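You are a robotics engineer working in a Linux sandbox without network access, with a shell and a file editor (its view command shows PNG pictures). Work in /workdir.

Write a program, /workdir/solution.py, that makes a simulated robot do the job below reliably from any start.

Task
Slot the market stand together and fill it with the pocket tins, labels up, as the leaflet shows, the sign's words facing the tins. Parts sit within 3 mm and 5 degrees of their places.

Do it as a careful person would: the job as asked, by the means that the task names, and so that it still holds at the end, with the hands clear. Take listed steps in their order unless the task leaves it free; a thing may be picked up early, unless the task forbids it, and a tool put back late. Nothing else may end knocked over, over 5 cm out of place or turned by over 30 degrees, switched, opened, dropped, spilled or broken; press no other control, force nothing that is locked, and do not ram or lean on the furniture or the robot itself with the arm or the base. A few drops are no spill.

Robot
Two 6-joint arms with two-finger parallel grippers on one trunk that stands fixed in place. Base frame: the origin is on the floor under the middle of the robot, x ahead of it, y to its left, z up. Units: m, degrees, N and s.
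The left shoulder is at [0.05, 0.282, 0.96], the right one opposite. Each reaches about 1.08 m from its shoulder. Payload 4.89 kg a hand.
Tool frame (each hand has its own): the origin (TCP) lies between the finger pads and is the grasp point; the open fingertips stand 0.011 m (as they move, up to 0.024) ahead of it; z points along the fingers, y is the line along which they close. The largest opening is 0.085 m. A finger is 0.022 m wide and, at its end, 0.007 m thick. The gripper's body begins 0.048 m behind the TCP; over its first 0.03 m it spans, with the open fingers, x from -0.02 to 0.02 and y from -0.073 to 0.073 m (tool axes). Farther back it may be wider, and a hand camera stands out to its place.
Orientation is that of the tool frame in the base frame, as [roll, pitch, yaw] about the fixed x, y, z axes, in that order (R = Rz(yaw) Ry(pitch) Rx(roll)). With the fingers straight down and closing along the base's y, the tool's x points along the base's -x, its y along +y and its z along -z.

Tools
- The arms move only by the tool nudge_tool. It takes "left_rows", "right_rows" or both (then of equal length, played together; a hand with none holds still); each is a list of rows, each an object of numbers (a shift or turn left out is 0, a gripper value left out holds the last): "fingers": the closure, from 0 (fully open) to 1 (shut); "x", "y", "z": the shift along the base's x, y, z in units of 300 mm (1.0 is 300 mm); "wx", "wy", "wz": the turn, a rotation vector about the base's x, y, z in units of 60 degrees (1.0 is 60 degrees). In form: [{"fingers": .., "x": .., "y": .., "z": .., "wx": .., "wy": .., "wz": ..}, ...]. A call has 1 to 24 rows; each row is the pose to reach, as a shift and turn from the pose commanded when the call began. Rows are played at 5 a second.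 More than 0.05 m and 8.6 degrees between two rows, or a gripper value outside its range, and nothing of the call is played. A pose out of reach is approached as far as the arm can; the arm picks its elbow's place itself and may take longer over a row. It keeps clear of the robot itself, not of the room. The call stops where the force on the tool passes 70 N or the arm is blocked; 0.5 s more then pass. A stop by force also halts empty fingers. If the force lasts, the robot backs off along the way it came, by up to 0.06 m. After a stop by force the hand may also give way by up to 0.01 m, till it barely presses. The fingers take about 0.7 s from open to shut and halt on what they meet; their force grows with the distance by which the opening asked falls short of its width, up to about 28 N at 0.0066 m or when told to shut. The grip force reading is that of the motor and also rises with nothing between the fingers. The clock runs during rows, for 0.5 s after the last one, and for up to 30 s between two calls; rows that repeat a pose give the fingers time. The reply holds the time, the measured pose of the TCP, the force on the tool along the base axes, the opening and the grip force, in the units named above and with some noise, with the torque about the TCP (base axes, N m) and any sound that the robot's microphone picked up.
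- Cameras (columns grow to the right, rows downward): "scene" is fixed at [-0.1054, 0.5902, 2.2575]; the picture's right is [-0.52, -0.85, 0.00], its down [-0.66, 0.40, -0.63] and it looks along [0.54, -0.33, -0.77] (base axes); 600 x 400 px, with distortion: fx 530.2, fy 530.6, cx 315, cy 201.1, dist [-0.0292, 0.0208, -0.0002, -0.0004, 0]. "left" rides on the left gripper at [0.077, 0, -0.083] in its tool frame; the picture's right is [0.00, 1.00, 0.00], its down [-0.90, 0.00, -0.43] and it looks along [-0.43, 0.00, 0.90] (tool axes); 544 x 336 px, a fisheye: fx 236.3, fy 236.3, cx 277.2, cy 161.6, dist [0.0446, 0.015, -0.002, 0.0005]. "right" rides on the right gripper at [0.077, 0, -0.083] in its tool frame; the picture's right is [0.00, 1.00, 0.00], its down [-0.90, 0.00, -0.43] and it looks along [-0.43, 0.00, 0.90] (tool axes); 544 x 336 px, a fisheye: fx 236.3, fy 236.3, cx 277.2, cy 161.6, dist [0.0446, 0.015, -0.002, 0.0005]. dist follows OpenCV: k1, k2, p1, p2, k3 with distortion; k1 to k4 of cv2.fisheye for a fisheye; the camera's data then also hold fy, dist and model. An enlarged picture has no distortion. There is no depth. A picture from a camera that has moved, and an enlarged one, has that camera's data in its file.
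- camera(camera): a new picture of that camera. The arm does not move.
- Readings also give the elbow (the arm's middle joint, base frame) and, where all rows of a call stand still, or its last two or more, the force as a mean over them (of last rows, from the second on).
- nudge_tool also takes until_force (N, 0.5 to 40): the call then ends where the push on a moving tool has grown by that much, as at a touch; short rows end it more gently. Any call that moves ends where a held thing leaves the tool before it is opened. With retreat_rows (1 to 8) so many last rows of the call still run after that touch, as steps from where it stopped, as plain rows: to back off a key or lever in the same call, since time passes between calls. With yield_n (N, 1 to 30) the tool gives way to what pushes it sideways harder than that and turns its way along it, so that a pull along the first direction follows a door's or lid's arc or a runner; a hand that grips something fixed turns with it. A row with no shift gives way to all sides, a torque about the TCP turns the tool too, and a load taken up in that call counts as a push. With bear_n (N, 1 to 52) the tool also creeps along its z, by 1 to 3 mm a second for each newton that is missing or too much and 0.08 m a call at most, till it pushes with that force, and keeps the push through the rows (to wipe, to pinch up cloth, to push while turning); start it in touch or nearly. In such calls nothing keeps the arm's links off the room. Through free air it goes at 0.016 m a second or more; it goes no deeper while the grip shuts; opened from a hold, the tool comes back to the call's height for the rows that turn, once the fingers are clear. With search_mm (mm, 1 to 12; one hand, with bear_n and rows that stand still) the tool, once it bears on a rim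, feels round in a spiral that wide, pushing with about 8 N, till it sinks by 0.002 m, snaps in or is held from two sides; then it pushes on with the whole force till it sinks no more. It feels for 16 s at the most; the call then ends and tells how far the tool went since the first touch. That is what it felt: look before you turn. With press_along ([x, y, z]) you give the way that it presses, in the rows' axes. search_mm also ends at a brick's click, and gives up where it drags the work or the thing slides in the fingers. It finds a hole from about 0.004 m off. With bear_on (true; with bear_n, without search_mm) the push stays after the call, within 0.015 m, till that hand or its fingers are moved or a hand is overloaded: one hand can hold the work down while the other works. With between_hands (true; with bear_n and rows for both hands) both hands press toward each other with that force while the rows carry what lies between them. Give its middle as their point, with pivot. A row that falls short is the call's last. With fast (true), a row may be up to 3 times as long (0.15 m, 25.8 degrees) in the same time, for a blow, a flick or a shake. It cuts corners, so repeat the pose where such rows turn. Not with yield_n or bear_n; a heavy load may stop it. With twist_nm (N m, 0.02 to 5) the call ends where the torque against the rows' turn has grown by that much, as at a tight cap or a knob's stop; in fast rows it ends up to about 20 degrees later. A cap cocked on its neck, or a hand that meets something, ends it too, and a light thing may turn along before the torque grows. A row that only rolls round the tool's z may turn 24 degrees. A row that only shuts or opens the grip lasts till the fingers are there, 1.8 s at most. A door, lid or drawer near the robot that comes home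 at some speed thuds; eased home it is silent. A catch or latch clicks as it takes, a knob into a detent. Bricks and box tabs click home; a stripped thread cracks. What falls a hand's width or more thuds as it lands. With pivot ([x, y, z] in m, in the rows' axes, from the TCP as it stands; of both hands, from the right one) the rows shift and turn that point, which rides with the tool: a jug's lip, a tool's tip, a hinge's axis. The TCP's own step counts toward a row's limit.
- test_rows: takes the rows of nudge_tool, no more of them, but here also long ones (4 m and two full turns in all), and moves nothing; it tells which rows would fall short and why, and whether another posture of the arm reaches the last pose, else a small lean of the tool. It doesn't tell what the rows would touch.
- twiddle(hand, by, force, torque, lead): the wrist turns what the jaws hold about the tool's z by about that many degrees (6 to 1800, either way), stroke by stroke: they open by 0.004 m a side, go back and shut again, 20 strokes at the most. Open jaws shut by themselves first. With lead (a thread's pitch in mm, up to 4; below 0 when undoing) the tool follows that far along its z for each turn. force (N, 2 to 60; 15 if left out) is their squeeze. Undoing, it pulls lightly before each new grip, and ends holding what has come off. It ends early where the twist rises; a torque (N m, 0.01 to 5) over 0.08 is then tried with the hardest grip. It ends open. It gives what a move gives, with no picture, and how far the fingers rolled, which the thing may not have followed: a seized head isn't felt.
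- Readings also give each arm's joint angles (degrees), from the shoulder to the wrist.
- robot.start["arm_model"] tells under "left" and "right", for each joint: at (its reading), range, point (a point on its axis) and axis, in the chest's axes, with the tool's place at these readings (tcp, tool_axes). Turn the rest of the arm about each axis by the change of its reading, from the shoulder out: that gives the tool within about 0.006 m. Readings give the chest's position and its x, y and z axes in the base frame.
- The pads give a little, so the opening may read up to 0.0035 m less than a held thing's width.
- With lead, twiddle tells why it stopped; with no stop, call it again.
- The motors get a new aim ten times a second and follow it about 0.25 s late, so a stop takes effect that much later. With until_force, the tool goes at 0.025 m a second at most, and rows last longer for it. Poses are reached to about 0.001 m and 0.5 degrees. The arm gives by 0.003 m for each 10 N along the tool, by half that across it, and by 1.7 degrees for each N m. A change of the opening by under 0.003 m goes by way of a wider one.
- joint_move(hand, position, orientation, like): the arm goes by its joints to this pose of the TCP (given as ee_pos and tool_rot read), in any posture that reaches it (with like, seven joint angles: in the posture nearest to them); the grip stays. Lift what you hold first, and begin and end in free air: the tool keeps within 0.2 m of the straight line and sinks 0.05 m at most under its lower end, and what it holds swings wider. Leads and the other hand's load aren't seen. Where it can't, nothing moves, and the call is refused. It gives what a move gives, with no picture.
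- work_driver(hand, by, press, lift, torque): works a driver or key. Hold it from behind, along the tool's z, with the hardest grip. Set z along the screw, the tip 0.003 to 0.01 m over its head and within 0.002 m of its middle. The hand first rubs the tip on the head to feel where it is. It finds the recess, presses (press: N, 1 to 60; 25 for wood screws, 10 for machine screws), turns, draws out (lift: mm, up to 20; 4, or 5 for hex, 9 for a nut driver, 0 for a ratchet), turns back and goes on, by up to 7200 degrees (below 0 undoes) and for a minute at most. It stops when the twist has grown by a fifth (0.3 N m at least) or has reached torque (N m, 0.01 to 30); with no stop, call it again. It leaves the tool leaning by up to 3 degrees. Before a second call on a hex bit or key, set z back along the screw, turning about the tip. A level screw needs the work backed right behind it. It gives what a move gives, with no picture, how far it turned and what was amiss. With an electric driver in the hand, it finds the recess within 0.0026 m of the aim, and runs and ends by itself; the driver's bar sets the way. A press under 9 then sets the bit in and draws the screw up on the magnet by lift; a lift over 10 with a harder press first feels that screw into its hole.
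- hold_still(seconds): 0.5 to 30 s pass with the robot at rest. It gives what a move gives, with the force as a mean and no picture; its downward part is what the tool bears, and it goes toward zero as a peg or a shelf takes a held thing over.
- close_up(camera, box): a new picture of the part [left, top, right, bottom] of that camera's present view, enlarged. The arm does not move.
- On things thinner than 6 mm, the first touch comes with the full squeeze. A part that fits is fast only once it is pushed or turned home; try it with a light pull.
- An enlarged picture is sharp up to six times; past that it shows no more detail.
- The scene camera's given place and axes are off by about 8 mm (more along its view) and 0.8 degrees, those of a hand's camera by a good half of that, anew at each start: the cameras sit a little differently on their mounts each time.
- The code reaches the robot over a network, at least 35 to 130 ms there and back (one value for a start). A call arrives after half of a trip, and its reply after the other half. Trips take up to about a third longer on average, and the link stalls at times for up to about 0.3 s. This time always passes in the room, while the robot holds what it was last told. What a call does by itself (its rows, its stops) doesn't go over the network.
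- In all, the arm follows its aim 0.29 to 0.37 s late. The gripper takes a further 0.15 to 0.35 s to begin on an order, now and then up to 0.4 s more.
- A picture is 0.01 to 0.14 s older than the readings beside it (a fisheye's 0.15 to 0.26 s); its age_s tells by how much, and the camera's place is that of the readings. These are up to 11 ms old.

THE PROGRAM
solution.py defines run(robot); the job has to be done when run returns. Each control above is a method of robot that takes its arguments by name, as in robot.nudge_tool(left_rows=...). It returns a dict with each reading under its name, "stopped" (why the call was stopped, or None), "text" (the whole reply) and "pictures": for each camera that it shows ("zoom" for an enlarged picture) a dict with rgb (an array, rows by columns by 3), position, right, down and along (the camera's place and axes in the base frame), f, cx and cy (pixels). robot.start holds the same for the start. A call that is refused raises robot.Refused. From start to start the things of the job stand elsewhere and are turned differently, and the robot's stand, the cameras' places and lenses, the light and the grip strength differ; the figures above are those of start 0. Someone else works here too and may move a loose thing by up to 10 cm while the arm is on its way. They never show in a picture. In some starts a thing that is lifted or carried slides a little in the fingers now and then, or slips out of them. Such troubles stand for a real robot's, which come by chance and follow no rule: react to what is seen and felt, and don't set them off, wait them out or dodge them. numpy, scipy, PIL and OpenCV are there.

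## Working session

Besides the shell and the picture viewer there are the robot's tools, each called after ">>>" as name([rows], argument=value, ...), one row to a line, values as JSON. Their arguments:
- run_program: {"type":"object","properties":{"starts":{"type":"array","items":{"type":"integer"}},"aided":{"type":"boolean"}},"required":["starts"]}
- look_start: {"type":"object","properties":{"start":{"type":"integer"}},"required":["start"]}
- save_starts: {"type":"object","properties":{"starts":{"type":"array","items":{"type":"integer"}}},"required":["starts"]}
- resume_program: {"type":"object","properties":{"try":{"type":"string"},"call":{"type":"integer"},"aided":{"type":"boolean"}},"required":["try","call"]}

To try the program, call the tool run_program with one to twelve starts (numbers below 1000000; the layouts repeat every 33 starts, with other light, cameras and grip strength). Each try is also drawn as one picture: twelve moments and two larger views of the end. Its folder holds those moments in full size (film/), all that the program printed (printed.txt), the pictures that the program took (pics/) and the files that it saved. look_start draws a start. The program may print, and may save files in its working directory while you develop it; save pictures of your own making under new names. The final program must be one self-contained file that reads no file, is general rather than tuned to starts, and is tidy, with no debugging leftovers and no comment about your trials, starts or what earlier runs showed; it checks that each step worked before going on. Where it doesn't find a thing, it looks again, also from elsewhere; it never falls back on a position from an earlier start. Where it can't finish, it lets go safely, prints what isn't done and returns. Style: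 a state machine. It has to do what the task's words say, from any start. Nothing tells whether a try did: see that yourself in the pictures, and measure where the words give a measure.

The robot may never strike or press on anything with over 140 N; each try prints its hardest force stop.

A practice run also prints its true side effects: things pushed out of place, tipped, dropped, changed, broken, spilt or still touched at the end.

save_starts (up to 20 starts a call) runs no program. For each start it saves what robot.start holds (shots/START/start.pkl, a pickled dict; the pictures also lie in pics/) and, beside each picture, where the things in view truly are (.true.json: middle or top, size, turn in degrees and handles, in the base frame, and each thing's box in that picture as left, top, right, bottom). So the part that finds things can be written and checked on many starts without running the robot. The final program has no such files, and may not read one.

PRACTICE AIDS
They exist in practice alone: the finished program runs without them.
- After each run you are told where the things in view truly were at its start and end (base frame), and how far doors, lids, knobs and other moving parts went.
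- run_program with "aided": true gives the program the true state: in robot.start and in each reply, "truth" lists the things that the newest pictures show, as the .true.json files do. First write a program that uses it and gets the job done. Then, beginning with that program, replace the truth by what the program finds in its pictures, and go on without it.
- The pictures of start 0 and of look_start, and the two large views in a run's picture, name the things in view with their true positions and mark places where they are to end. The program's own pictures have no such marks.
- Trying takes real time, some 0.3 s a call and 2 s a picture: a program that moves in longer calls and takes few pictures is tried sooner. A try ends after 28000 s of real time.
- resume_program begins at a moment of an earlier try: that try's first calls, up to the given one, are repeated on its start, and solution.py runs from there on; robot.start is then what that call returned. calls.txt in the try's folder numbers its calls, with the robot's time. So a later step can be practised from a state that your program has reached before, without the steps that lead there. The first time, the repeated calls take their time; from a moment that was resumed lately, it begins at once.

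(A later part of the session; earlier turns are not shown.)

```bash
cd /workdir && cat src/c_arm.py
```

```text
# ---------------------------------------------------------------- the arms

LINK_RADIUS = 0.062
ROWS_PER_CALL = 21
SETTLED = 1.4 * MM


class Halted(Exception):
    """A move through free air was stopped."""

    def __init__(self, arm, reason):
        super().__init__(reason)
        self.arm = arm


@functools.lru_cache(maxsize=None)
def hand_skin(opening_mm):
    boxes = np.vstack([gripper_boxes(opening_mm * MM), CAMERA_BOXES])
    fine = boxes[:, 1, 2] > -0.01
    return np.vstack([skin(boxes[fine], 5 * MM), skin(boxes[~fine], 13 * MM)])


def bare_hand(opening):
    """Points on the hand, in the tool frame."""
    return hand_skin(round(opening / MM))


def loaded_hand(shape, grip):
    """Points on the hand and on the thing that it holds, in the tool frame."""
    return np.vstack([bare_hand(shape.grip_width), carry(inverse(grip), shape.skin)])


def steps(start, end, length=0.04, angle=7.5):
    """Poses along the straight way from start (left out) to end."""
    distance, degrees = gap_between(start, end)
    count = max(1, int(np.ceil(max(distance / length, degrees / angle))))
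    move, rotation = end[:3, 3] - start[:3, 3], rotation_between(start, end)
    return [placed(twist(np.r_[0, 0, 0, part * rotation]) @ start, start[:3, 3] + part * move)
            for part in np.arange(1, count + 1) / count]


class Arm:
    """One arm with its hand's camera. Each arm keeps its own measure of where the desk frame is."""

    def __init__(self, robot, name):
        def length(vector, axis):
            return np.linalg.norm(np.cross(vector, axis))

        self.robot, self.name, self.reading = robot, name, robot.start
        model, chest = robot.start["arm_model"][name], np.array(robot.start["chest position"])
        joints, tcp = np.array(model["point"]), np.array(model["tcp"])
        across, fingers = np.array(model["axis"][1]), np.array(model["tool_axes"][2])
        self.base = chest + joints[0]
        self.upper, self.fore = length(joints[3] - joints[1], across), length(joints[4] - joints[3], across)
        self.link, self.hand = length(joints[6] - joints[5], fingers), (tcp - joints[5]) @ fingers
        self.offset = (joints[5] - joints[0]) @ across
        self.lens = {key: value for key, value in robot.start["pictures"][name].items() if key != "rgb"}
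        self.lens_size = np.array(np.shape(robot.start["pictures"][name]["rgb"])[1::-1])
        self.aim = self.measured()
        self.mount = inverse(self.aim) @ camera_pose(self.lens)
        self.eye, self.desk, self.calibrated = self.mount, np.eye(4), False
        self.pad_offset = None  # how far along the tool's y the camera sees the middle between the pads

    # What the arm reads.

    def read(self, key):
        return np.array(self.reading[f"{self.name}_{key}"], float)

    def measured(self):
        return placed(turn("xyz", self.read("tool_rot")), self.read("ee_pos"))

    @property
    def pose(self):
        return inverse(self.desk) @ self.measured()

    @property
    def target(self):
        """The pose that the arm was last told to take."""
        return inverse(self.desk) @ self.aim

    @property
    def opening(self):
        return float(np.clip(self.read("grip_width"), 0, FULL_OPENING))

    @property
    def force(self):
        return self.read("force") @ self.desk[:3, :3]

    # Where the arm can go.

    def outward(self, position):
        """The level direction from the arm's base to a position."""
        direction = (position - carry(inverse(self.desk), self.base)) * (1, 1, 0)
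        return direction / np.linalg.norm(direction)

    def bearing(self, position):
        x, y, _ = self.outward(position)
        return np.degrees(np.arctan2(y, x))

    def posture(self, pose, wrist_limit=168):
        """The reach left to spare at a pose (below zero if it can't be taken), and points along the links."""
        x, y, z, position = (self.desk @ pose)[:3].T
        wrist = position - self.hand * z - self.base
        radius = max(np.hypot(*wrist[:2]), 0.2)
        angle = np.arctan2(wrist[1], wrist[0]) - np.arcsin(self.offset / radius)
        across = np.array([-np.sin(angle), np.cos(angle), 0])
        link = np.cross(z, across)
        bend = np.linalg.norm(link) + 1e-9
        link /= bend
        end = wrist - self.link * link - self.offset * across
        span = np.linalg.norm(end)
        spare = self.upper + self.fore - span
        if spare < 0 or span < 0.25 or bend < 0.3 or abs(np.arctan2(link @ y, -link @ x)) > np.radians(wrist_limit):
            return min(spare, -MM), None
        along = (self.upper ** 2 - self.fore ** 2 + span ** 2) / (2 * span)
        elbow = (along * end + np.sqrt(self.upper ** 2 - along ** 2) * np.cross(end, across)) / span
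        links = np.vstack([np.linspace(elbow, end, 6), np.linspace(end, wrist - self.link * link, 3)[1:], wrist])
        return spare, carry(inverse(self.desk), links + self.base)

    @property
    def solids(self):
        """The hand and, roughly, the links, where they now are."""
        links = self.posture(self.pose)[1]
        boxes = [] if links is None else [Solid(np.stack([links - LINK_RADIUS, links + LINK_RADIUS], 1))]
        return [Solid(np.vstack([gripper_boxes(self.opening), CAMERA_BOXES]), self.pose), *boxes]

    def room(self, pose, bulk, solids):
        """The spare reach, and the clearance of the links and of the hand's bulk (points in the tool frame)."""
        spare, links = self.posture(pose)
        if spare < SPARE_REACH:
            return spare, -1.0
        return spare, min(clearance(carry(pose, bulk), solids), clearance(links, solids, 0.1) - LINK_RADIUS)

    def route(self, start, goal, bulk, solids, margin=0.018):
        """Corners of a clear way to the goal, the lowest that is found; None if there is none."""
        ends = [(end[:3, 3], self.room(end, bulk, solids)[1]) for end in (start, goal)]

        def clear(a, b):
            for pose in steps(a, b, 0.015, 5)[::-1]:
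                needed = min(margin, *(max(free, -0.05) - 1.5 * MM + 0.2 * np.linalg.norm(pose[:3, 3] - at) for at, free in ends))
                if self.room(pose, bulk, solids)[1] < needed:
                    return False
            return True

        def raised(pose, height, pull):
            return shift(*(max(height - pose[2, 3], 0) * UP - pull * self.outward(pose[:3, 3]))) @ pose

        if self.posture(goal)[0] < SPARE_REACH:
            return None
        if clear(start, goal):
            return [goal]
        lowest = min(start[2, 3], goal[2, 3])
        for height in lowest + np.array([0.03, 0.06, 0.09, 0.12, 0.16, 0.2, 0.25, 0.3]):
            pulls = (0, 0.03, 0.07, 0.14)
            firsts = [p for p in (raised(start, height, pull) for pull in pulls) if clear(start, p)]
            lasts = [p for p in (raised(goal, height, pull) for pull in pulls) if firsts and clear(goal, p)]
            for first, last in itertools.product(firsts, lasts):
                if clear(first, last):
                    return [first, last, goal]
            for first, last, swing in itertools.product(firsts[-1:], lasts[-1:], (0, -45, 45)):
                middle = (first[:3, 3] + last[:3, 3]) / 2
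                neutral = placed(hand_pose(self.bearing(middle) + swing, 20), middle)
                if clear(first, neutral) and clear(neutral, last):
                    return [first, neutral, last, goal]
        return self.route(start, goal, bulk, solids, margin / 2) if margin > 0.005 else None

    def vantages(self, point, heading, tilt, distance, bulk, solids):
        """Free poses from which the camera looks at a point, beginning with the nearest to the one asked for."""
        aside = np.cross(self.outward(point), UP)
        changes = itertools.product((0, 0.04, 0.08, 0.13), (0, -20, 20, -40, 40), range(0, 50, 7))
        for farther, swing, lean in sorted(changes, key=lambda change: np.abs(change) @ (250, 0.6, 1)):
            pose = twist(np.r_[0, 0, 0, np.radians(lean) * aside]) @ hand_pose(heading + swing, tilt)
            pose = placed(pose, point - carry(pose @ self.eye, (0, 0, distance + farther)))
            spare, free = self.room(pose, bulk, solids)
            if spare > 0.015 and free > 0.02 and (pose @ self.eye)[2, 2] < -0.4:
                yield pose

    # Moving.

    def play(self, poses, opening=None, **options):
        """Play poses as rows; gives the reason if the move was stopped. The fingers narrow first, or widen last."""
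        grips = [{}] * len(poses)
        if opening is not None:
            first = len(poses) - 3 if opening > self.opening else 0
            grips[first:] = [{"fingers": float(np.clip(1 - opening / FULL_OPENING, 0, 1))}] * len(poses[first:])
        for first in range(0, len(poses), ROWS_PER_CALL):
            aims = [self.desk @ pose for pose in poses[first:first + ROWS_PER_CALL]]
            moves = [np.r_[(aim - self.aim)[:3, 3] / 0.3, np.degrees(rotation_between(self.aim, aim)) / 60] for aim in aims]
            rows = [dict(zip(("x", "y", "z", "wx", "wy", "wz"), move.tolist()), **grip)
                    for move, grip in zip(moves, grips[first:])]
            self.reading = self.robot.nudge_tool(**{f"{self.name}_rows": rows}, **options)
            stopped = self.reading["stopped"]
            if stopped:
                self.aim = self.stopped_aim([self.aim, *aims], stopped)
                return stopped
            self.aim = aims[-1]
        return None

    def stopped_aim(self, aims, reason):
        """What the arm is told to hold after a stop: a pose on the rows' line, or else the one it has."""
        measured = self.measured()
        if "row's line" not in reason:
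            return measured
        line = [pose for a, b in zip(aims, aims[1:]) for pose in [a, *steps(a, b, 0.2 * MM, 0.1)]]
        return min(line, key=lambda pose: gap_between(pose, measured)[0])

    def follow(self, corners, opening=None, length=0.04):
        """Go through free air by these corners and come to rest."""
        poses = [self.target]
        for corner in corners:
            poses += steps(poses[-1], corner, length)
            poses.append(corner)
        stopped = self.play(poses[1:] + [corners[-1]], opening)
        if stopped:
            raise Halted(self, stopped)

    def creep(self, *corners):
        """A short, slow move, after which the order held is checked against where the hand is; gives the miss."""
        self.follow(corners, length=0.006)
        miss = gap_between(self.aim, self.measured())[0]
        share = 0.3 if miss < SETTLED else 0.85
        change = twist(np.r_[0, 0, 0, 0.3 * rotation_between(self.aim, self.measured())])
        self.aim = placed(change @ self.aim, ((1 - share) * self.aim + share * self.measured())[:3, 3])
        return miss

    def settle(self, goal):
        """Creep to a pose in free air, again if the hand ends up beside it."""
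        for _ in range(3):
            if self.creep(goal) < SETTLED:
                break

    def feel(self, goal, force, length):
        """Move toward a goal until something resists; tells whether something did."""
        return self.play(steps(self.target, goal, length, 1) + [goal], until_force=force)

    def set_fingers(self, opening):
        self.play([self.target] * 3, opening)

    # Looking.

    def look(self, points):
        """An enlarged picture that holds these points."""
        local = carry(inverse(self.pose @ self.eye), points)
        flat = np.clip(local[:, :2] / np.maximum(local[:, 2:], 0.02), -1.3, 1.3)
        half = np.clip(np.ptp(flat, axis=0).max() / 2 + 0.04, 0.2, 1.1)
        u, v = np.clip((flat.min(0) + flat.max(0)) / 2, (half - 1.4, -0.6), (1.4 - half, 0.6))
        corners = distort(self.lens, np.array([[u - half, v, 1], [u + half, v, 1]]))
        box = [corners[0, 0], corners[:, 1].mean() - 8, corners[1, 0], corners[:, 1].mean() + 8]
        picture = self.robot.close_up(camera=self.name, box=[int(round(b)) for b in box])["pictures"]["zoom"]
        return View(picture, inverse(self.desk) @ camera_pose(picture) @ inverse(self.mount), self.eye, self.opening)

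    def calibrate(self, sightings, plinth):
        """Find the camera's true seat and the desk frame from views of the plinth, each with its pose as fitted."""
        matches = []
        for view, pose in sightings:
            index, found, normals, strength, _ = view.match(PLINTH, pose, 0.8 * MM)
            seen = strength > 0
            matches.append((view, PLINTH.points[index[seen]], found[seen], normals[seen]))

        def changes(x):
            return self.mount @ twist(x[:6]), twist(np.r_[x[6:9], 0, 0, x[9]])

        def errors(x):
            eye, desk = changes(x)
            parts = [x[:6] / 0.02]
            for view, points, found, normals in matches:
                local = carry(inverse(view.tool @ eye) @ desk @ plinth, points)
                parts.append(np.sum((view.centre + view.f * local[:, :2] / local[:, 2:] - found) * normals, 1))
            return np.concatenate(parts)

        rough = least_squares(errors, np.zeros(10), x_scale=0.01).x
        result = least_squares(errors, rough, x_scale=0.01, loss="cauchy", f_scale=0.4)
        self.calibrated = np.median(np.abs(result.fun)) < 0.6
        log(self.name, "calibration", result.x[:3] * 1e3, np.degrees(result.x[3:6]), "residual %.2f" % np.median(np.abs(result.fun)))  #dev
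        if self.calibrated:
            self.eye, desk = changes(result.x)
            self.desk = self.desk @ desk
```

```bash
cd /workdir && cat src/d_world.py
```

```text
# ---------------------------------------------------------------- what stands on the desk

ROOM = [Solid(boxes_mm(box)) for box in (
    (-240, 560, -610, 620, -60, -22),  # the desk
    (-700, 560, -700, -625, -60, 900),  # the wall beside it
    (-700, 560, 620, 900, -60, 150),  # the counter on its other side
    (195, 560, -300, 250, -22, 40), (210, 560, -300, 250, -22, 270))]  # the leaflet
UNSEEN = Solid(boxes_mm((-240, 200, -610, 620, -22, 140)))
LOW_THINGS = Solid(boxes_mm((-240, 200, -610, 620, -22, 8)))
OTHER_HAND = boxes_mm((-60, 100, -80, 80, -320, 20), (-80, 170, -80, 80, -320, -170))
RACK = boxes_mm((-78, -52, -14, 14, 0, 13), (52, 78, -14, 14, 0, 13))
FIXTURES = {  # what a part comes on, in the part's frame
    SIDE: (RACK, boxes_mm((-140, 132, -71, 211, -9, 0))),
    SIGN: (RACK, boxes_mm((-136, 136, -19, 263, -9, 0))),
    SHELF: (boxes_mm((-64, -51, -45, 45, -8, 0), (51, 64, -45, 45, -8, 0)),)}
SPOTS = [(-0.03, -0.40), (-0.03, -0.20), (-0.10, 0.03), (0.0, 0.28)]
MORE_SPOTS = [(0.04, -0.25), (-0.14, -0.25), (-0.14, -0.48), (0.08, -0.48), (-0.14, 0.0), (0.05, 0.0),
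              (-0.12, 0.22), (0.08, 0.22), (0.0, 0.42)]
SPINS = {SIDE: (0,), SHELF: (0, 180), SIGN: (0,), TIN: range(0, 360, 15)}  # turns that leave a thing the same
REST_Z = {SIDE: MAT_Z, SHELF: MAT_Z + 8 * MM, SIGN: MAT_Z}


class Thing:
    def __init__(self, shape, pose, colour=None):
        self.shape, self.pose, self.colour = shape, pose, colour
        self.place, self.failed = None, []  # the tool's poses of grasps that came to nothing

    @property
    def solid(self):
        return Solid(self.shape.boxes, self.pose)

    @property
    def middle(self):
        return carry(self.pose, self.shape.middle)

    def outline(self, margin=0.0):
        return carry(self.pose, corners_of(self.shape.boxes, margin))


class Place:
    """Where a thing belongs: on the plinth, or on what fills the places below it."""

    def __init__(self, name, shape, spot, depth, below=(), colour=None):
        self.name, self.shape, self.spot, self.depth = name, shape, spot, depth
        self.below, self.colour, self.thing, self.tries = below, colour, None, 0

    @property
    def rise(self):
        """How much too high a thing lies that has not gone in."""
        return NOTCH if self.shape is SIGN else self.depth

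    def home(self):
        points = [carry(place.thing.pose, self.spot) for place in self.below]
        if self.shape is SIDE:
            return self.below[0].thing.pose @ shift(*self.spot)
        if self.shape is TIN:
            return shift(*points[0])
        x, y, _ = points[1] - points[0]
        return shift(*np.mean(points, axis=0)) @ turn("z", np.degrees(np.arctan2(y, x)))

    def holds(self, pose):
        """Whether a thing at this pose sits here."""
        home = self.home()
        distance = np.linalg.norm(carry(pose, self.shape.middle) - carry(home, self.shape.middle))
        angle = min(gap_between(pose, home @ turn("z", spin))[1] for spin in SPINS[self.shape])
        return distance < 3 * MM and (tilt_of(pose) < 4.5 if self.shape.round else angle < 2.5)

    def fill(self, thing):
        thing.pose = placed(thing.pose, [*thing.pose[:2, 3], self.home()[2, 3]])
        thing.place, self.thing = self, thing

    def empty(self):
        self.thing.place, self.thing = None, None


class Rest(Place):
    """A spot at which a thing is set down for the time being."""

    def __init__(self, shape, pose):
        super().__init__("rest", shape, pose, 13 * MM if shape in (SIDE, SIGN) else 2 * MM)

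    def home(self):
        return self.spot


def places_on(plinth):
    """The places in the leaflet's order."""
    ground = Place("plinth", PLINTH, None, 0)
    ground.thing = plinth
    sides = [Place(f"{name} side", SIDE, (GROOVE_X, y, -GROOVE_DEPTH), GROOVE_DEPTH, [ground])
             for name, y in (("left", GROOVE_Y), ("right", -GROOVE_Y))]
    shelves = [Place(f"{name} shelf", SHELF, (x, 0, z), TAB_HEIGHT, sides)
               for name, (x, z) in zip(("lowest", "middle", "top"), TABS)]
    tins = [Place(f"{colour} tin {number}", TIN, (x, 0, POCKET_FLOOR), 11 * MM - POCKET_FLOOR, [shelf], colour)
            for colour, shelf in zip(ROW_COLOURS, shelves) for number, x in enumerate(POCKETS, 1)]
    return sides + shelves + tins + [Place("sign", SIGN, (FORK_X, 0, SIGN_SEAT), FORK_TOP - SIGN_SEAT, sides)]


def label_of(pose, view, solids=()):
    """Which salve the label at this pose stands for; None if no printed label is seen there."""
    x, y = np.mgrid[-16:17:1.0, -16:17:1.0].reshape(2, -1)
    points = carry(pose, np.c_[x, y, np.full_like(x, 19)][np.hypot(x, y) < 16.5] * MM)
    points = points[view.shows(points, solids)]
    if len(points) < 300:
        return None
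    colours = view.colours(points)
    r, g, b = np.median(colours, axis=0)
    darkest = colours[:, np.argmin((r, g, b))]
    printed = (np.percentile(darkest, 96) - np.median(darkest)) / max(r, g, b)
    log("label", pose[:3, 3] * 1e3, (r, g, b), "printed %.2f" % printed, level=2)  #dev
    if printed < 0.1:
        return None
    return "lavender" if b > g else "comfrey" if g > r else "calendula"


def faced(pose, view, solids=()):
    """The sign's pose, turned round if need be so that its lettered face, bordered in green, is where the view shows it."""
    x, z = np.mgrid[-110:111:2.0, 16:61:2.0].reshape(2, -1)
    eye = carry(inverse(pose), view.camera[:3, 3])
    points = carry(pose, np.c_[x, np.full_like(x, np.copysign(3, eye[1])), z] * MM)
    points = points[view.shows(points, solids)]
    if len(points) < 600 or abs(eye[1]) < 0.2 * np.linalg.norm(eye):
        return pose
    r, g, _ = view.colours(points).T
    log("sign face", np.sign(eye[1]), "%.2f" % np.mean(g > r), len(points))  #dev
    return pose if (np.mean(g > r) > 0.1) == (eye[1] < 0) else pose @ turn("z", 180)


class Desk:
    """The things that have been seen, and the fixtures that hold them."""

    def __init__(self):
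        self.plinth = Thing(PLINTH, np.eye(4))
        self.things, self.fixtures = [], []
        self.places, self.surveyed = places_on(self.plinth), False

    def solids(self, *without):
        return [thing.solid for thing in [self.plinth, *self.things] if thing not in without]

    @property
    def stand(self):
        return [self.plinth] + [thing for thing in self.things if thing.place]

    def loose(self, shape, colour=None):
        return [t for t in self.things if t.shape is shape and not t.place and colour in (None, t.colour)]

    def count(self, shape, colour=None):
        return sum(t.shape is shape and colour in (None, t.colour) for t in self.things)

    def missing(self):
        wanted = [(SIDE, None, 2), (SHELF, None, 3), (SIGN, None, 1)] + [(TIN, c, 3) for c in ROW_COLOURS]
        return {shape for shape, colour, number in wanted if self.count(shape, colour) < number}

    def move_stand(self, pose):
        """The plinth is at this pose, and what is on it has gone along."""
        change = pose @ inverse(self.plinth.pose)
        for thing in self.stand:
            thing.pose = change @ thing.pose

    def is_free(self, shape, pose):
        """Whether a thing could be at this pose without being inside a known one."""
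        shrink = 7 * MM if shape.round else 3 * MM
        reach = np.ptp(shape.skin, axis=0) / 2
        core = shape.middle + np.maximum(1 - shrink / reach, 0) * (shape.skin - shape.middle)
        return clearance(carry(pose, core), self.solids()) > 0

    def add(self, thing):
        if not self.surveyed:
            self.fixtures += [Solid(boxes, thing.pose) for boxes in FIXTURES.get(thing.shape, ())]
        self.things.append(thing)

    def refind(self, thing, view):
        """The best fit of a thing near where it was last seen."""
        guesses, sigma = [thing.pose], (5, 5, 3, 1, 1, 3)
        if thing.shape is TIN:
            sigma, at = (5, 5, 8, 15, 15, 0), thing.pose[:2, 3]
            guesses += [guess for z in thing.pose[2, 3] + np.array([-0.006, 0.006])
                        for guess in scan(TIN, [shift(z=z)], [view], at - 0.014, at + 0.014, 2 * MM, 1)]
        fits = [fit_pose(thing.shape, guess, [view], sigma, 4 * MM, self.solids(thing)) for guess in guesses]
        return max(fits, key=lambda fit: fit.count)

    def notice(self, shape, view, spot, radius):
        """Add the things of this shape that a view shows near a spot."""
        front = -0.24 if shape is TIN else -0.21
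        low, high = np.maximum(spot[:2] - radius, (front, -0.6)), np.minimum(spot[:2] + radius, (0.2, 0.6))
        if shape is TIN:
            turns, sigma = [shift(z=z) for z in (DESK_Z, MAT_Z)], (5, 5, 4, 8, 8, 0)
            guesses = scan(shape, turns, [view], low, high, 2.5 * MM, 24)
            for base in self.stand if self.surveyed else ():
                outline = base.outline(0.01)
                if base.shape in (PLINTH, SHELF) and (outline[:, :2].min(0) < high).all() and (outline[:, :2].max(0) > low).all():
                    turns = [shift(z=carry(base.pose, base.shape.skin)[:, 2].max() - depth) for depth in (0, 5 * MM)]
                    guesses += scan(shape, turns, [view], outline[:, :2].min(0), outline[:, :2].max(0), 2.5 * MM, 6)
        else:
            headings = range(-180, 180, 3) if self.surveyed else range(-12, 13, 3)
            turns, sigma = [shift(z=REST_Z[shape]) @ turn("z", a) for a in headings], (5, 5, 3, 0.5, 0.3, 3)
            guesses = scan(shape, turns, [view], low, high, 4 * MM, 8)
        for _ in range(2):
            fits = [fit_pose(shape, guess, [view], sigma, 4 * MM, self.solids()) for guess in guesses
                    if self.is_free(shape, guess)]
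            known = len(self.things)
            for fit in sorted(fits, key=lambda fit: -fit.count):
                log("candidate", shape.name, ps(fit.pose), "%.2f" % fit.support, fit.count, level=2)  #dev
                if not fit.good(0.62, 30 if shape is TIN else 100) or not self.is_free(shape, fit.pose):
                    continue
                colour = label_of(fit.pose, view, self.solids()) if shape is TIN else None
                if colour or shape is not TIN:
                    self.add(Thing(shape, fit.pose, colour))
                    log("found", shape.name, colour or "", ps(fit.pose), "%.2f" % fit.support, fit.count)  #dev
            if len(self.things) == known or shape is TIN:
                break
```

```bash
cd /workdir && cat src/e_plan.py
```

```text
# ---------------------------------------------------------------- choosing a grasp

STANDOFF = 0.05  # how far back along the fingers the hand waits before it goes in
LIFT = 0.04
HOVER = 0.022  # how high over its place's mouth a thing is brought
PLAY = {SIDE: 0.018, SHELF: 0.012, SIGN: 0.02, TIN: 0.016}  # how much wider than the thing the hand opens
RELEASE_PLAY = 0.007
LEAN_COST = 2.0
LEANS = {SIDE: (0,), SHELF: (0, 2, 4, 6), SIGN: (0, 2, 4, 6, 7, 8, 9, 10, 12, 14), TIN: (0,)}


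def back(tool, distance):
    return tool @ shift(z=-distance)


def grip_options(shape):
    """Ways to hold a thing: what each costs, and the tool's pose in the thing's frame."""
    tip = fingertip(shape.grip_width)
    for heading, tilt in itertools.product((0, 180), range(-65, 66, 5)):
        hand, sine, cosine = hand_pose(heading, tilt), abs(np.sin(np.radians(tilt))), np.cos(np.radians(tilt))
        if shape is TIN and heading == 0 and abs(tilt) <= 45:
            edge = np.clip(0.2 * tilt, -6, 6) * MM
            for cost, height in ((0, 7 * MM), (3, 11 * MM)):
                height += (11 * MM - abs(edge)) * sine
                yield cost + 0.1 * abs(tilt - 10), shift(z=height) @ hand @ shift(-edge, 0, -tip)
        elif shape is SIDE and abs(tilt) <= 45:
            for z in (58, 64, 70, 82):
                yield 0.1 * abs(tilt - 15) + 0.25 * (z - 58), shift(25 * MM, 0, z * MM) @ hand
        elif shape is SHELF and heading == 0 and abs(tilt) <= 55:
            for x in (0, -15, 15, -30, 30):
                yield 0.1 * (abs(tilt) + abs(x)), shift(x * MM, 0, tip * cosine + 11 * MM * sine - 4 * MM) @ hand
        elif shape is SIGN:
            for x, z in itertools.product(range(-100, 101, 20), (30, 38, 46, 52, 58)):
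                yield 0.06 * (abs(tilt) + abs(x)) + 0.2 * (z - 30), shift(x * MM, 0, z * MM) @ hand


@functools.lru_cache(maxsize=None)
def grips(shape):
    """The grips in which only the pads touch the thing, cheapest first."""
    hand, own = bare_hand(shape.grip_width + 0.012), [Solid(shape.boxes)]
    options = [(cost, grip) for cost, grip in grip_options(shape) if clearance(carry(grip, hand), own) > 3 * MM]
    return sorted(options, key=lambda option: option[0])


def centred(shape, grip, pad_offset):
    """A grip once the fingers have shut: they centre the thing, and its y axis is the line along which they close."""
    if shape.round:
        grip = turn("z", -heading_of(grip)) @ grip
    closing = grip[:3, 1] * np.sign(grip[1, 1])
    grip = placed(twist(np.r_[0, 0, 0, np.cross(closing, (0, 1, 0))]) @ grip, grip[:3, 3] * (1, 0, 1))
    return grip @ shift(y=-pad_offset)


def find_in_hand(shape, grip, views, solids, pads_known):
    """The fit of a held thing, which may have slid down or swivelled between the pads; the holding hand's view is first."""
    tool, sigma = views[0].tool, (3, 0.5, 3, 0.3, 4, 0.3)
    tools = [tool @ shift(y=y * MM) for y in ((0,) if pads_known else range(-3, 4))]
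    fit = max((fit_pose(shape, at @ inverse(grip), views, sigma, 1.2 * MM, solids) for at in tools), key=lambda fit: fit.count)
    if fit.support > 0.78:
        return fit
    drop, fits = 0.01 + 0.3 * np.ptp(shape.skin[:, 2]), []
    for at, swivels in itertools.product(tools[1::2] or tools, np.arange(-32.5, 33, 2.5).reshape(9, 3)):
        turns = [at @ turn("y", swivel) @ inverse(grip) for swivel in swivels]
        for guess in scan(shape, turns, views[-1:], (-0.01, -drop), (0.01, 0.008), 1.5 * MM, 2, fit.pose[:3, [0, 2]].T):
            guess = fit_pose(shape, guess, views[-1:], sigma, 2.5 * MM, solids).pose
            fits.append(fit_pose(shape, guess, views, sigma, 1.2 * MM, solids))
    other = max(fits, key=lambda fit: fit.count * fit.support, default=fit)
    return other if other.support > fit.support + 0.1 and other.count > fit.count else fit


def leaning(place, lean):
    """A place's pose, tipped toward the robot about the line at which the thing enters."""
    home = place.home()
    pivot = home[:3, 3] + (place.depth - 5 * MM if place.shape is SIGN else 5 * MM) * UP
    return shift(*pivot) @ turn("y", -lean) @ shift(*-pivot) @ home


def strain(arm, poses, opening, solids):
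    """What it costs the arm to pass these poses, the first being the one at work; infinite if it can't."""
    if any(arm.posture(pose, 150)[0] < SPARE_REACH + 2 * MM for pose in poses):
        return np.inf
    rooms = []
    for pose in poses:
        rooms.append(arm.room(pose, bare_hand(opening), solids))
        if rooms[-1][1] < 0.8 * MM:
            return np.inf
    spares, frees = np.array(rooms).T
    twisted = abs(wrap(heading_of(poses[0]) - arm.bearing(poses[0][:3, 3])))
    return (120 * max(0, 0.04 - spares.min()) + 1500 * max(0, 0.006 - frees[1:].min()) + 30 * (0.03 - frees[-1])
            + 0.01 * twisted)


def best_pick(arm, thing, grip, solids):
    """The cost and the tool's pose of the best way to take a thing with this grip."""
    options = []
    for spin in SPINS[thing.shape]:
        tool = thing.pose @ turn("z", spin) @ grip
        poses = [tool, back(tool, 0.008), back(tool, 0.025), back(tool, STANDOFF), shift(z=LIFT) @ tool]
        gaps = [gap_between(tool, failed) for failed in thing.failed]
        repeats = sum(distance < 0.015 and angle < 20 for distance, angle in gaps)
        options.append((8 * repeats + strain(arm, poses, thing.shape.grip_width + PLAY[thing.shape], solids), tool))
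    return min(options, key=lambda option: option[0])


def best_put(arm, place, grip, solids):
    """The cost and the thing's pose of the best way to fill a place with this grip."""
    best = np.inf, place.home()
    for lean, spin in itertools.product(LEANS[place.shape], SPINS[place.shape]):
        if LEAN_COST * lean < best[0]:
            seat = leaning(place, lean) @ turn("z", spin)
            tool = seat @ grip
            poses = [tool, back(tool, 0.008), seat @ shift(z=place.depth + HOVER) @ grip, back(tool, STANDOFF)]
            cost = LEAN_COST * lean + strain(arm, poses, place.shape.grip_width + RELEASE_PLAY, solids)
            best = min(best, (cost, seat), key=lambda option: option[0])
    return best


def plan_grasp(arm, thing, place, solids, limit=np.inf):
    """The cost and the tool's pose of the best grasp for bringing a thing to a place, if any costs under the limit."""
    best = None
    for cost, grip in grips(thing.shape):
        if cost < limit:
            more, tool = best_pick(arm, thing, grip, solids)
            cost += more
        if cost < limit:
            cost += best_put(arm, place, grip, solids)[0]
        if cost < limit:
            limit, best = cost, tool
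    return limit, best


def next_aim(misses, slack):
    """The sideways offset at which a thing most likely goes in, given those at which it did not."""
    cell = 0.2 * MM
    grid = np.stack(np.meshgrid(*[np.arange(-15, 16) * cell] * 2, indexing="ij"), -1)
    belief = (1 + np.sum((grid / (0.7 * MM + 0.6 * np.array(slack))) ** 2, 2)) ** -3.0
    for miss in misses:
        belief *= 1 - 0.8 * np.exp(-np.sum(((grid - miss) / slack) ** 4, 2))
    spread = np.hypot(0.6 * np.array(slack), 0.3 * MM) / cell
    chance = cv2.GaussianBlur(belief, (0, 0), spread[1], sigmaY=spread[0], borderType=cv2.BORDER_CONSTANT)
    return grid[np.unravel_index(chance.argmax(), chance.shape)]
```

```bash
cd /workdir && cat src/f_job.py
```

```text
# ---------------------------------------------------------------- the job

SLACK = {SIDE: (0.7 * MM, 2 * MM), SHELF: (2 * MM, 2 * MM), TIN: (1.5 * MM, 1.5 * MM), SIGN: (1.2 * MM, 3 * MM)}
PECKS = 3  # tries to get a thing in between two looks at it
RUB_STEPS = np.repeat([1.1, -1.1], [3, 7]) * MM
RUB_LOAD = 3.0
GIVE = 0.28 * MM  # how far the arm gives for each newton
MOST_TRIES = 8


class State(enum.Enum):
    FIND_PLINTH = enum.auto()
    CALIBRATE = enum.auto()
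    SURVEY = enum.auto()
    CHOOSE = enum.auto()
    SEARCH = enum.auto()
    INSPECT = enum.auto()
    APPROACH = enum.auto()
    GRASP = enum.auto()
    CARRY = enum.auto()
    ALIGN = enum.auto()
    SEAT = enum.auto()
    RELEASE = enum.auto()
    VERIFY = enum.auto()
    RECOVER = enum.auto()
    REVIEW = enum.auto()
    FINISH = enum.auto()
    DONE = enum.auto()


class Job:
    def __init__(self, robot):
        self.robot = robot
        self.arms = [Arm(robot, name) for name in ("left", "right")]
        self.desk = Desk()
        self.state = State.FIND_PLINTH
        self.arm = self.place = self.thing = None  # who takes what where
        self.grip = None  # the tool's pose in the thing's frame
        self.origin = self.seat_pose = None  # the thing's pose where it was taken, and relative to its place's home
        self.sighting = self.last_seen = None
        self.holding, self.misses, self.doubted, self.looks, self.halts = False, [], [], 0, 0

    def step(self):
        try:
            self.state = getattr(self, self.state.name.lower())()
        except Halted as halt:
            log("HALTED", halt)  #dev
            self.arm, self.state = halt.arm, State.RECOVER

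    # Getting about.

    def other(self, arm):
        return self.arms[1 - self.arms.index(arm)]

    def nearest_arms(self, point):
        return sorted(self.arms, key=lambda arm: np.linalg.norm(carry(arm.desk, point) - arm.base))

    def carries(self, arm):
        return self.holding and arm is self.arm

    def bulk(self, arm, opening=FULL_OPENING):
        return loaded_hand(self.thing.shape, self.grip) if self.carries(arm) else bare_hand(opening)

    def obstacles(self, arm, *without):
        without += (self.thing,) if self.holding else ()
        solids = [*ROOM, Solid(OTHER_HAND, self.other(arm).pose), *self.desk.fixtures, *self.desk.solids(*without)]
        if self.carries(self.other(arm)):
            solids += [*self.other(arm).solids, self.thing.solid]
        return solids if self.desk.surveyed else solids + [UNSEEN]

    def travel(self, arm, goal, opening=FULL_OPENING):
        bulk = self.bulk(arm, min(opening, arm.opening))
        corners = arm.route(arm.target, goal, bulk, self.obstacles(arm) + [LOW_THINGS])
        if corners and self.carries(arm):
            arm.follow(corners, length=0.03)
        elif corners:
            arm.follow(corners, opening)
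        return bool(corners)

    def park(self, arm):
        position = arm.base + (0.38, 0.6 * arm.offset, 0.14)
        goal = inverse(arm.desk) @ placed(hand_pose(0, 0), position)
        return gap_between(arm.pose, goal)[0] < 0.01 or self.travel(arm, goal)

    def view(self, arm, point, swing, tilt, distance, radius):
        """Look at the surroundings of a point, from a side given by swing; None if the arm can't get there."""
        if not self.carries(self.other(arm)):
            self.park(self.other(arm))
        poses = arm.vantages(point, arm.bearing(point) + swing, tilt, distance, self.bulk(arm), self.obstacles(arm))
        if not any(self.travel(arm, pose) for pose in itertools.islice(poses, 3)):
            return None
        axes = (arm.pose @ arm.eye)[:3, :2].T
        return arm.look(point + radius * np.vstack([axes, -axes]))

    # Finding the way round the desk.

    def sight_plinth(self, arm, swing, tilt, distance, slack, depths=(0,)):
        """A view of the plinth and its pose there, if it is within slack of where it is thought to be."""
        pose = self.desk.plinth.pose
        view = self.view(arm, pose[:3, 3], swing, tilt, distance, 0.165 + slack / 2)
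        if view is None:
            return None
        headings, at = np.arange(-5, 5.1, 2.5) if slack < 0.1 else np.arange(-45, 46, 3), pose[:2, 3]
        guesses = [guess for z in depths for guess in
                   scan(PLINTH, [shift(z=z) @ turn("z", heading_of(pose) + a) for a in headings], [view],
                        at - slack - 0.01, at + slack + 0.01, 4 * MM, 1)]
        solids = self.desk.solids(self.desk.plinth)
        fits = [fit_pose(PLINTH, guess, [view], (10, 10, 20, 1, 1, 3), 5 * MM, solids) for guess in guesses]
        fit = max(fits, key=lambda fit: fit.count, default=None)
        log(arm.name, "plinth", fit and (ps(fit.pose), round(fit.support, 2), fit.count))  #dev
        return (view, fit.pose) if fit and fit.good(0.6, 100) else None

    def follow_stand(self, arm):
        """Look for the plinth anew, in case it was moved; tells whether it was found."""
        for swing in (0, -40, 40):
            sighting = self.sight_plinth(arm, swing, 0, 0.42, 0.12)
            if sighting:
                self.desk.move_stand(shift(*sighting[1][:2, 3]) @ turn("z", heading_of(sighting[1])))
                return True
        return False

    def find_plinth(self):
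        pictures = list(self.robot.start["pictures"].values())
        for _ in range(3):
            for rough in spot_plinth(pictures):
                for arm in self.arms:
                    arm.desk = rough
                arm = self.nearest_arms(np.zeros(3))[0]
                sighting = self.sight_plinth(arm, 0, 0, 0.44, 0.072, np.arange(-0.072, 0.073, 0.012))
                if sighting:
                    for arm in self.arms:
                        arm.desk = rough @ placed(turn("z", heading_of(sighting[1])), sighting[1][:3, 3])
                    return State.CALIBRATE
            for arm in self.arms:
                self.park(arm)
            pictures = [self.robot.camera(camera=name)["pictures"][name] for name in ("scene", "left", "right")]
        return State.FINISH

    def calibrate(self):
        for arm in self.nearest_arms(np.zeros(3)):
            if arm.calibrated or np.linalg.norm(arm.desk[:2, 3] - arm.base[:2]) > 1.03:
                continue
            sightings = []
            for swing, tilt, distance in 2 * [(-55, 0, 0.32), (0, -18, 0.3), (55, 0, 0.32), (0, 22, 0.34),
                                              (-30, 15, 0.36), (30, 15, 0.36)]:
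                sighting = self.sight_plinth(arm, swing, tilt, distance, 0.024, np.arange(-0.024, 0.025, 0.012))
                if sighting and gap_between(sighting[1], self.desk.plinth.pose)[0] < 0.02:
                    sightings.append(sighting)
                elif self.follow_stand(arm):
                    sightings = []
                if len(sightings) >= 4:
                    arm.calibrate(sightings[-4:], self.desk.plinth.pose)
                if arm.calibrated:
                    break
            log(arm.name, "desk", ps(arm.desk))  #dev
            if arm.calibrated and not self.other(arm).calibrated:
                self.other(arm).desk = arm.desk
        return State.SURVEY if any(arm.calibrated for arm in self.arms) else State.FINISH

    def scout(self, spot, swing, distance=0.37):
        """Look down on a spot of the desk for the things that are missing."""
        point = np.array([*spot, MAT_Z])
        views = (self.view(arm, point, swing, -5, distance, 0.62 * distance)
                 for arm in self.nearest_arms(point) if arm.calibrated)
        view = next(filter(None, views), None)
        for shape in (SIDE, SIGN, SHELF, TIN):
            if view and shape in self.desk.missing():
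                self.desk.notice(shape, view, point, 0.26 if shape is TIN else 0.16)

    def survey(self):
        for spot in SPOTS[::-1] if self.arms[0].pose[0, 3] > self.arms[1].pose[0, 3] else SPOTS:
            self.scout(spot, 0)
        self.desk.surveyed = True
        return State.CHOOSE

    def search(self):
        """Look for what is missing: first where it was last seen, then all over the desk."""
        wanted, known = (self.place.shape, self.place.colour), len(self.desk.loose(self.place.shape, self.place.colour))
        near = [] if self.last_seen is None else [(self.last_seen[:2], swing) for swing in (0, -50, 50)]
        swing = (0, -45, 45)[self.place.tries % 3]
        for spot, swing in near + [(spot, swing) for spot in MORE_SPOTS]:
            self.scout(spot, swing, 0.33)
            if len(self.desk.loose(*wanted)) > known:
                break
        self.last_seen = None
        return State.CHOOSE

    def lose_track(self):
        self.last_seen = self.thing.middle
        self.desk.things.remove(self.thing)
        return State.SEARCH

    # Taking a thing.

    def choose(self):
        self.place = next((place for place in self.desk.places if not place.thing), None)
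        if self.place is None:
            return State.REVIEW
        self.place.tries += 1
        if self.place.tries > MOST_TRIES:
            return State.FINISH
        best, last_arm = np.inf, self.arm
        for thing in self.desk.loose(self.place.shape, self.place.colour):
            for arm in self.nearest_arms(thing.middle):
                reach = np.linalg.norm((carry(arm.desk, thing.middle) - arm.base)[:2])
                extra = 0.6 * (arm is not last_arm) + 12 * max(0, reach - 0.7)
                extra += 25 * (0.6 - abs(thing.pose[1, 3])) * (thing.shape is SHELF)
                if arm.calibrated:
                    cost, tool = plan_grasp(arm, thing, self.place, self.obstacles(arm, thing), best - extra)
                    if tool is not None:
                        best, self.arm, self.thing, self.grip = cost + extra, arm, thing, inverse(thing.pose) @ tool
        log(self.place.name, "cost %.1f" % best, best < np.inf and (self.arm.name, ps(self.thing.pose), ps(self.grip)))  #dev
        return State.INSPECT if best < np.inf else State.SEARCH

    def inspect(self):
        """Look at the thing from one side, and settle on the grasp."""
        arm, thing = self.arm, self.thing
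        facing = wrap(heading_of(thing.pose @ self.grip) - arm.bearing(thing.middle))
        swing = facing - np.copysign(45, facing)
        small = thing.shape is TIN
        view = self.view(arm, thing.middle, swing, 10, 0.19 if small else 0.28, 0.08 if small else 0.14)
        fit = view and self.desk.refind(thing, view)
        log("inspect", fit and (ps(fit.pose), round(fit.support, 2), fit.count))  #dev
        if not fit or not fit.good() or (small and label_of(fit.pose, view) != thing.colour):
            return self.lose_track()
        thing.pose, self.sighting = faced(fit.pose, view, self.desk.solids(thing)) if thing.shape is SIGN else fit.pose, view
        if self.place.holds(thing.pose):
            self.place.fill(thing)
            return State.CHOOSE
        self.desk.notice(TIN, view, thing.middle, 0.1)
        _, tool = plan_grasp(arm, thing, self.place, self.obstacles(arm, thing))
        if tool is None:
            return State.CHOOSE
        self.grip = inverse(thing.pose) @ tool
        return State.APPROACH

    def approach(self):
        arm, thing = self.arm, self.thing
        if not self.travel(arm, back(thing.pose @ self.grip, STANDOFF), thing.shape.grip_width + PLAY[thing.shape]):
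            thing.failed.append(thing.pose @ self.grip)
            return State.CHOOSE
        view = arm.look(thing.outline(0.01))
        sigma = (3, 3, 3, 6, 6, 0) if thing.shape is TIN else (3, 3, 3, 1, 1, 2)
        fit = fit_pose(thing.shape, thing.pose, [self.sighting, view], sigma, 2 * MM, self.desk.solids(thing))
        log("approach", ps(fit.pose), np.round(fit.shares, 2) * 100, fit.count, ps(self.grip))  #dev
        if not fit.good():
            return self.lose_track()
        thing.pose = fit.pose
        return State.GRASP

    def grasps_it(self):
        return abs(self.arm.opening - self.thing.shape.grip_width) < 3.5 * MM

    def grasp(self):
        arm, thing = self.arm, self.thing
        tool = thing.pose @ self.grip @ shift(y=-(arm.pad_offset or 0))
        arm.settle(back(tool, 0.03))
        stopped = arm.feel(tool, 6, 0.004)
        log("grasp", stopped, ps(inverse(tool) @ arm.pose), arm.force)  #dev
        if gap_between(arm.pose, tool)[0] < 3 * MM:
            arm.set_fingers(0)
            log("closed", arm.opening * 1e3, arm.read("grip_force"), arm.force)  #dev
            self.holding = self.grasps_it()
        if not self.holding:
            self.withdraw(PLAY[thing.shape])
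            return self.lose_track()
        self.grip = centred(thing.shape, inverse(thing.pose) @ arm.pose, arm.pad_offset or 0)
        self.origin, self.looks = arm.pose @ inverse(self.grip), 0
        arm.follow([shift(z=LIFT) @ arm.target], length=0.008)
        log("lifted", arm.opening * 1e3, arm.force)  #dev
        return State.CARRY

    def withdraw(self, play):
        self.arm.set_fingers(self.thing.shape.grip_width + play)
        self.holding = False
        self.arm.follow([back(self.arm.target, STANDOFF)], length=0.015)

    # Putting it in its place.

    def over_place(self, height):
        """The tool's pose that holds the thing this high over its place."""
        return self.place.home() @ self.seat_pose @ shift(z=height) @ self.grip

    def put_back(self):
        if isinstance(self.place, Rest):
            return State.FINISH
        self.thing.failed.append(self.origin @ self.grip)
        self.place, self.looks = Rest(self.thing.shape, self.origin), 0
        return State.CARRY

    def carry(self):
        arm, place = self.arm, self.place
        if not self.grasps_it():
            return State.RECOVER
        cost, seat = best_put(arm, place, self.grip, self.obstacles(arm))
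        self.seat_pose, self.misses = inverse(place.home()) @ seat, []
        log("carry", place.name, round(cost, 1), ps(self.seat_pose))  #dev
        heights = place.depth + HOVER + np.array([0] if place.shape is TIN else [0.012, 0])
        if (cost < np.inf or isinstance(place, Rest)) and any(self.travel(arm, self.over_place(h)) for h in heights):
            return State.ALIGN
        return self.put_back()

    def second_view(self):
        """The other hand's view of the held thing and its place, as a list of one or none."""
        other, middle = self.other(self.arm), self.thing.middle - 0.025 * UP
        across = wrap(2 * (heading_of(self.thing.pose) + 90 - other.bearing(middle))) / 2
        view = self.view(other, middle, np.clip(0.6 * across, -40, 40), 25, 0.42, 0.17)
        if view is None:
            return []
        view.blockers = self.arm.solids
        if not register(view, self.desk.stand, self.desk.solids(), 0.004 if other.calibrated else 0.02):
            return []
        register(view, [below.thing for below in self.place.below], self.desk.solids(), 0.002)
        return [view]

    def refit_grip(self, view):
        """Find how the thing lies between the pads; its own hand sees a side or the sign only edge on."""
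        arm, thing = self.arm, self.thing
        solids, known = self.desk.solids(thing), arm.pad_offset is not None
        fit = None if thing.shape in (SIDE, SIGN) else find_in_hand(thing.shape, self.grip, [view], solids, known)
        if not fit or (thing.shape is SHELF and fit.support < 0.78):
            fit = find_in_hand(thing.shape, self.grip, [view, *self.second_view()], solids, known)
        distance, angle = gap_between(fit.pose, view.tool @ inverse(self.grip))
        log("in hand", ps(self.grip @ inverse(view.tool) @ fit.pose), np.round(fit.shares, 2) * 100, fit.count)  #dev
        if fit.good(0.65, 20):
            arm.pad_offset = (inverse(view.tool) @ fit.pose)[1, 3]
            if thing.shape is TIN and distance < 3 * MM and angle < 5:
                self.grip = centred(TIN, self.grip, arm.pad_offset)
            else:
                self.grip, thing.pose = inverse(fit.pose) @ view.tool, fit.pose

    def refit_supports(self, views):
        """Find where the things under the place now are; tells whether the views bear them out."""
        found = not self.place.below
        for support in (below.thing for below in self.place.below):
            sigma = (1, 1, 0, 0.4, 0, 0.2) if support.shape is SIDE else (1, 1, 0, 0, 0, 0.3)
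            fit = fit_pose(support.shape, support.pose, views, sigma, 2 * MM, self.desk.solids(support))
            log("  support", ps(inverse(support.pose) @ fit.pose), np.round(fit.shares, 2) * 100, fit.count)  #dev
            if fit.good():
                support.pose = fit.pose
            found |= fit.good() or support is not self.desk.plinth
        return found

    def align(self):
        """Look at the thing over its place, and bring it straight above."""
        arm, thing, place = self.arm, self.thing, self.place
        if not self.grasps_it():
            return State.RECOVER
        self.looks += 1
        if self.looks > 9 or (len(self.misses) > 2 * PECKS and not isinstance(place, Rest)):
            return self.put_back()
        thing.pose, before = arm.pose @ inverse(self.grip), self.over_place(0)
        view = arm.look(np.vstack([thing.outline(0.03), carry(place.home(), thing.shape.skin)]))
        if not self.refit_supports([view]) and self.looks == 1 and self.follow_stand(arm):
            return State.CARRY
        self.refit_grip(view)
        distance, angle = gap_between(before, self.over_place(0))
        if distance > 8 * MM or angle > 6:
            return State.CARRY
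        arm.settle(self.over_place(place.depth + HOVER / 2))
        return State.SEAT

    def offset(self):
        """Where the held thing is: across its place, and how high over it."""
        seat = self.place.home() @ self.seat_pose
        x, y, z = (self.arm.pose - self.over_place(0))[:3, 3]
        return np.array([x, y, z / seat[2, 2]]) - z / seat[2, 2] * seat[:3, 2] * (1, 1, 0)

    def raised(self, height):
        """The arm's present aim, moved along the way in which the thing enters."""
        return shift(*height * (self.place.home() @ self.seat_pose)[:3, 2]) @ self.arm.target

    def lower(self, force):
        """Lower the thing till it meets this force; tells whether it is then in its place."""
        self.arm.feel(self.raised(-self.offset()[2] - 3 * MM), force, 1.5 * MM)
        log("peck", self.offset() * 1e3, np.degrees(rotation_between(self.over_place(0), self.arm.pose)), self.arm.force)  #dev
        if self.place.shape is SIGN and tilt_of(self.seat_pose) > 3:
            return self.offset()[2] < 11 * MM  # leaning, it wedges once its notches have taken, and slides home when let go
        return self.offset()[2] < (4 * MM if self.place.shape is TIN else 3 * MM)

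    def rub(self):
        """Slide the thing to and fro on its place's rim under a light load; tells whether it went in."""
        arm = self.arm
        for step in RUB_STEPS:
            goal = shift(y=step) @ self.raised((arm.force[2] - RUB_LOAD) * GIVE)
            arm.play(steps(arm.target, goal, 0.4 * MM) + [goal] * 2)
            log("  rub", self.offset() * 1e3, arm.force)  #dev
            if (arm.force[2] < RUB_LOAD / 3 or abs(arm.force[1]) > 2 * RUB_LOAD) and self.lower(4):
                return True
        return False

    def seat(self):
        """Lower the thing; if it stops short of its place, rub it along the rim, and then try a little beside."""
        arm, place = self.arm, self.place
        for _ in range(PECKS):
            if self.misses:
                aside = shift(*next_aim(self.misses, SLACK[place.shape]))
                arm.creep(aside @ self.over_place(place.depth + 3 * MM))
            seated = self.lower(4)
            if not seated and self.offset()[2] < place.depth - 4 * MM:
                seated = self.lower(8)
            miss, too_high = self.offset(), place.depth + (-4 * MM if place.shape is SIGN else 3 * MM)
            if not seated and place.shape is not TIN and miss[2] < too_high:
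                seated = self.rub()
            if not self.grasps_it():
                return State.RECOVER
            if seated:
                return State.RELEASE
            self.misses.append(miss[:2])
            on_rim = abs(self.offset()[2] - place.depth) < 3 * MM
            if on_rim and place.shape in (TIN, SHELF) and (len(self.misses) >= 2 * PECKS or isinstance(place, Rest)):
                return State.RELEASE  # it lies steady where it is, and can be taken up again
            arm.follow([self.raised(max(place.depth - self.offset()[2], 0) + 3 * MM)], length=0.008)
            if not on_rim:
                break  # it may have swivelled or slid in the fingers
        arm.follow([self.raised(HOVER / 2)], length=0.008)
        return State.ALIGN

    def release(self):
        self.thing.pose = self.arm.pose @ inverse(self.grip)
        self.withdraw(RELEASE_PLAY)
        return State.CHOOSE if isinstance(self.place, Rest) else State.VERIFY

    def verify(self):
        arm, thing, place = self.arm, self.thing, self.place
        small, solids = thing.shape is TIN, self.desk.solids(thing)
        upright = place.home() @ turn("z", heading_of(self.seat_pose))
        guesses = [upright, placed(upright, thing.pose[:3, 3])]
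        guesses += [shift(z=place.rise / 2) @ upright @ turn("y", roll) for roll in (-4, 4)] + [shift(z=place.rise) @ upright]
        views = [arm.look(thing.outline(0.02))]
        for swing in (None, 0, 50, -50) if small else (0, 50, -50):
            view = swing is not None and self.view(arm, thing.middle, swing, 15, *((0.19, 0.05) if small else (0.3, 0.14)))
            views = views[-1:] + [view] if view else views
            fits = [fit_pose(thing.shape, guess, views, (3, 3, 3, 5, 5, 0 if small else 2), 4 * MM, solids) for guess in guesses]
            fit = max(fits, key=lambda fit: fit.count)
            pose = faced(fit.pose, views[-1], solids) if thing.shape is SIGN else fit.pose
            log("verify", ps(inverse(place.home()) @ pose), np.round(fit.shares, 2) * 100, fit.count)  #dev
            if fit.good(0.5) and place.holds(pose):
                thing.pose = pose
                place.fill(thing)
                return State.CHOOSE
        if not fit.good(0.5):
            return self.lose_track()
        thing.pose = pose
        return State.CHOOSE

    # When things go wrong, and the end.

    def recover(self):
        """After a move was stopped or a thing was lost: back off, and see what the hand still holds."""
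        arm = self.arm
        self.halts += 1
        lost = self.holding and not self.grasps_it()
        if lost:
            self.thing.pose, self.holding = arm.pose @ inverse(self.grip), False
        arm.play(steps(arm.target, shift(z=0.03) @ arm.target, 0.01))
        if self.halts > 12:
            return State.FINISH
        if lost:
            return self.lose_track()
        if not self.desk.surveyed:
            return State.CALIBRATE
        return State.CARRY if self.holding else State.CHOOSE

    def review(self):
        """Look the whole stand over once more."""
        point = carry(self.desk.plinth.pose, (0, 0, 0.07))
        views = [view for view in (self.view(self.arm, point, swing, 20, 0.33, 0.17) for swing in (-20, 20)) if view]
        views = [view for view in views if register(view, self.desk.stand, self.desk.solids(), 0.004)]
        doubted = []
        for place in self.desk.places:
            thing = place.thing
            sigma = (2, 2, 2, 3, 3, 0 if thing.shape is TIN else 1)
            fit = fit_pose(thing.shape, thing.pose, views, sigma, 2 * MM, self.desk.solids(thing))
            log("review", place.name, ps(inverse(place.home()) @ fit.pose), np.round(fit.shares, 2) * 100, fit.count, place.holds(fit.pose), level=2 - (fit.support < 0.6 or not place.holds(fit.pose)))  #dev
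            if fit.shares and (max(fit.shares) < 0.45 or not place.holds(fit.pose)):
                doubted.append(place)
        self.doubted = [place for place in doubted if place.shape in (SIDE, SHELF)]
        for place in doubted:
            if place not in self.doubted:
                place.empty()
        return State.FINISH if doubted == self.doubted else State.CHOOSE

    def finish(self):
        if self.holding:
            self.withdraw(RELEASE_PLAY)
        for arm in self.arms:
            self.park(arm)
        undone = [place.name for place in self.desk.places if not place.thing or place in self.doubted]
        print("Not done: " + ", ".join(undone) if undone else "The stand is assembled and filled.")
        return State.DONE


def run(robot):
    job = Job(robot)
    while job.state is not State.DONE:
        job.step()
```

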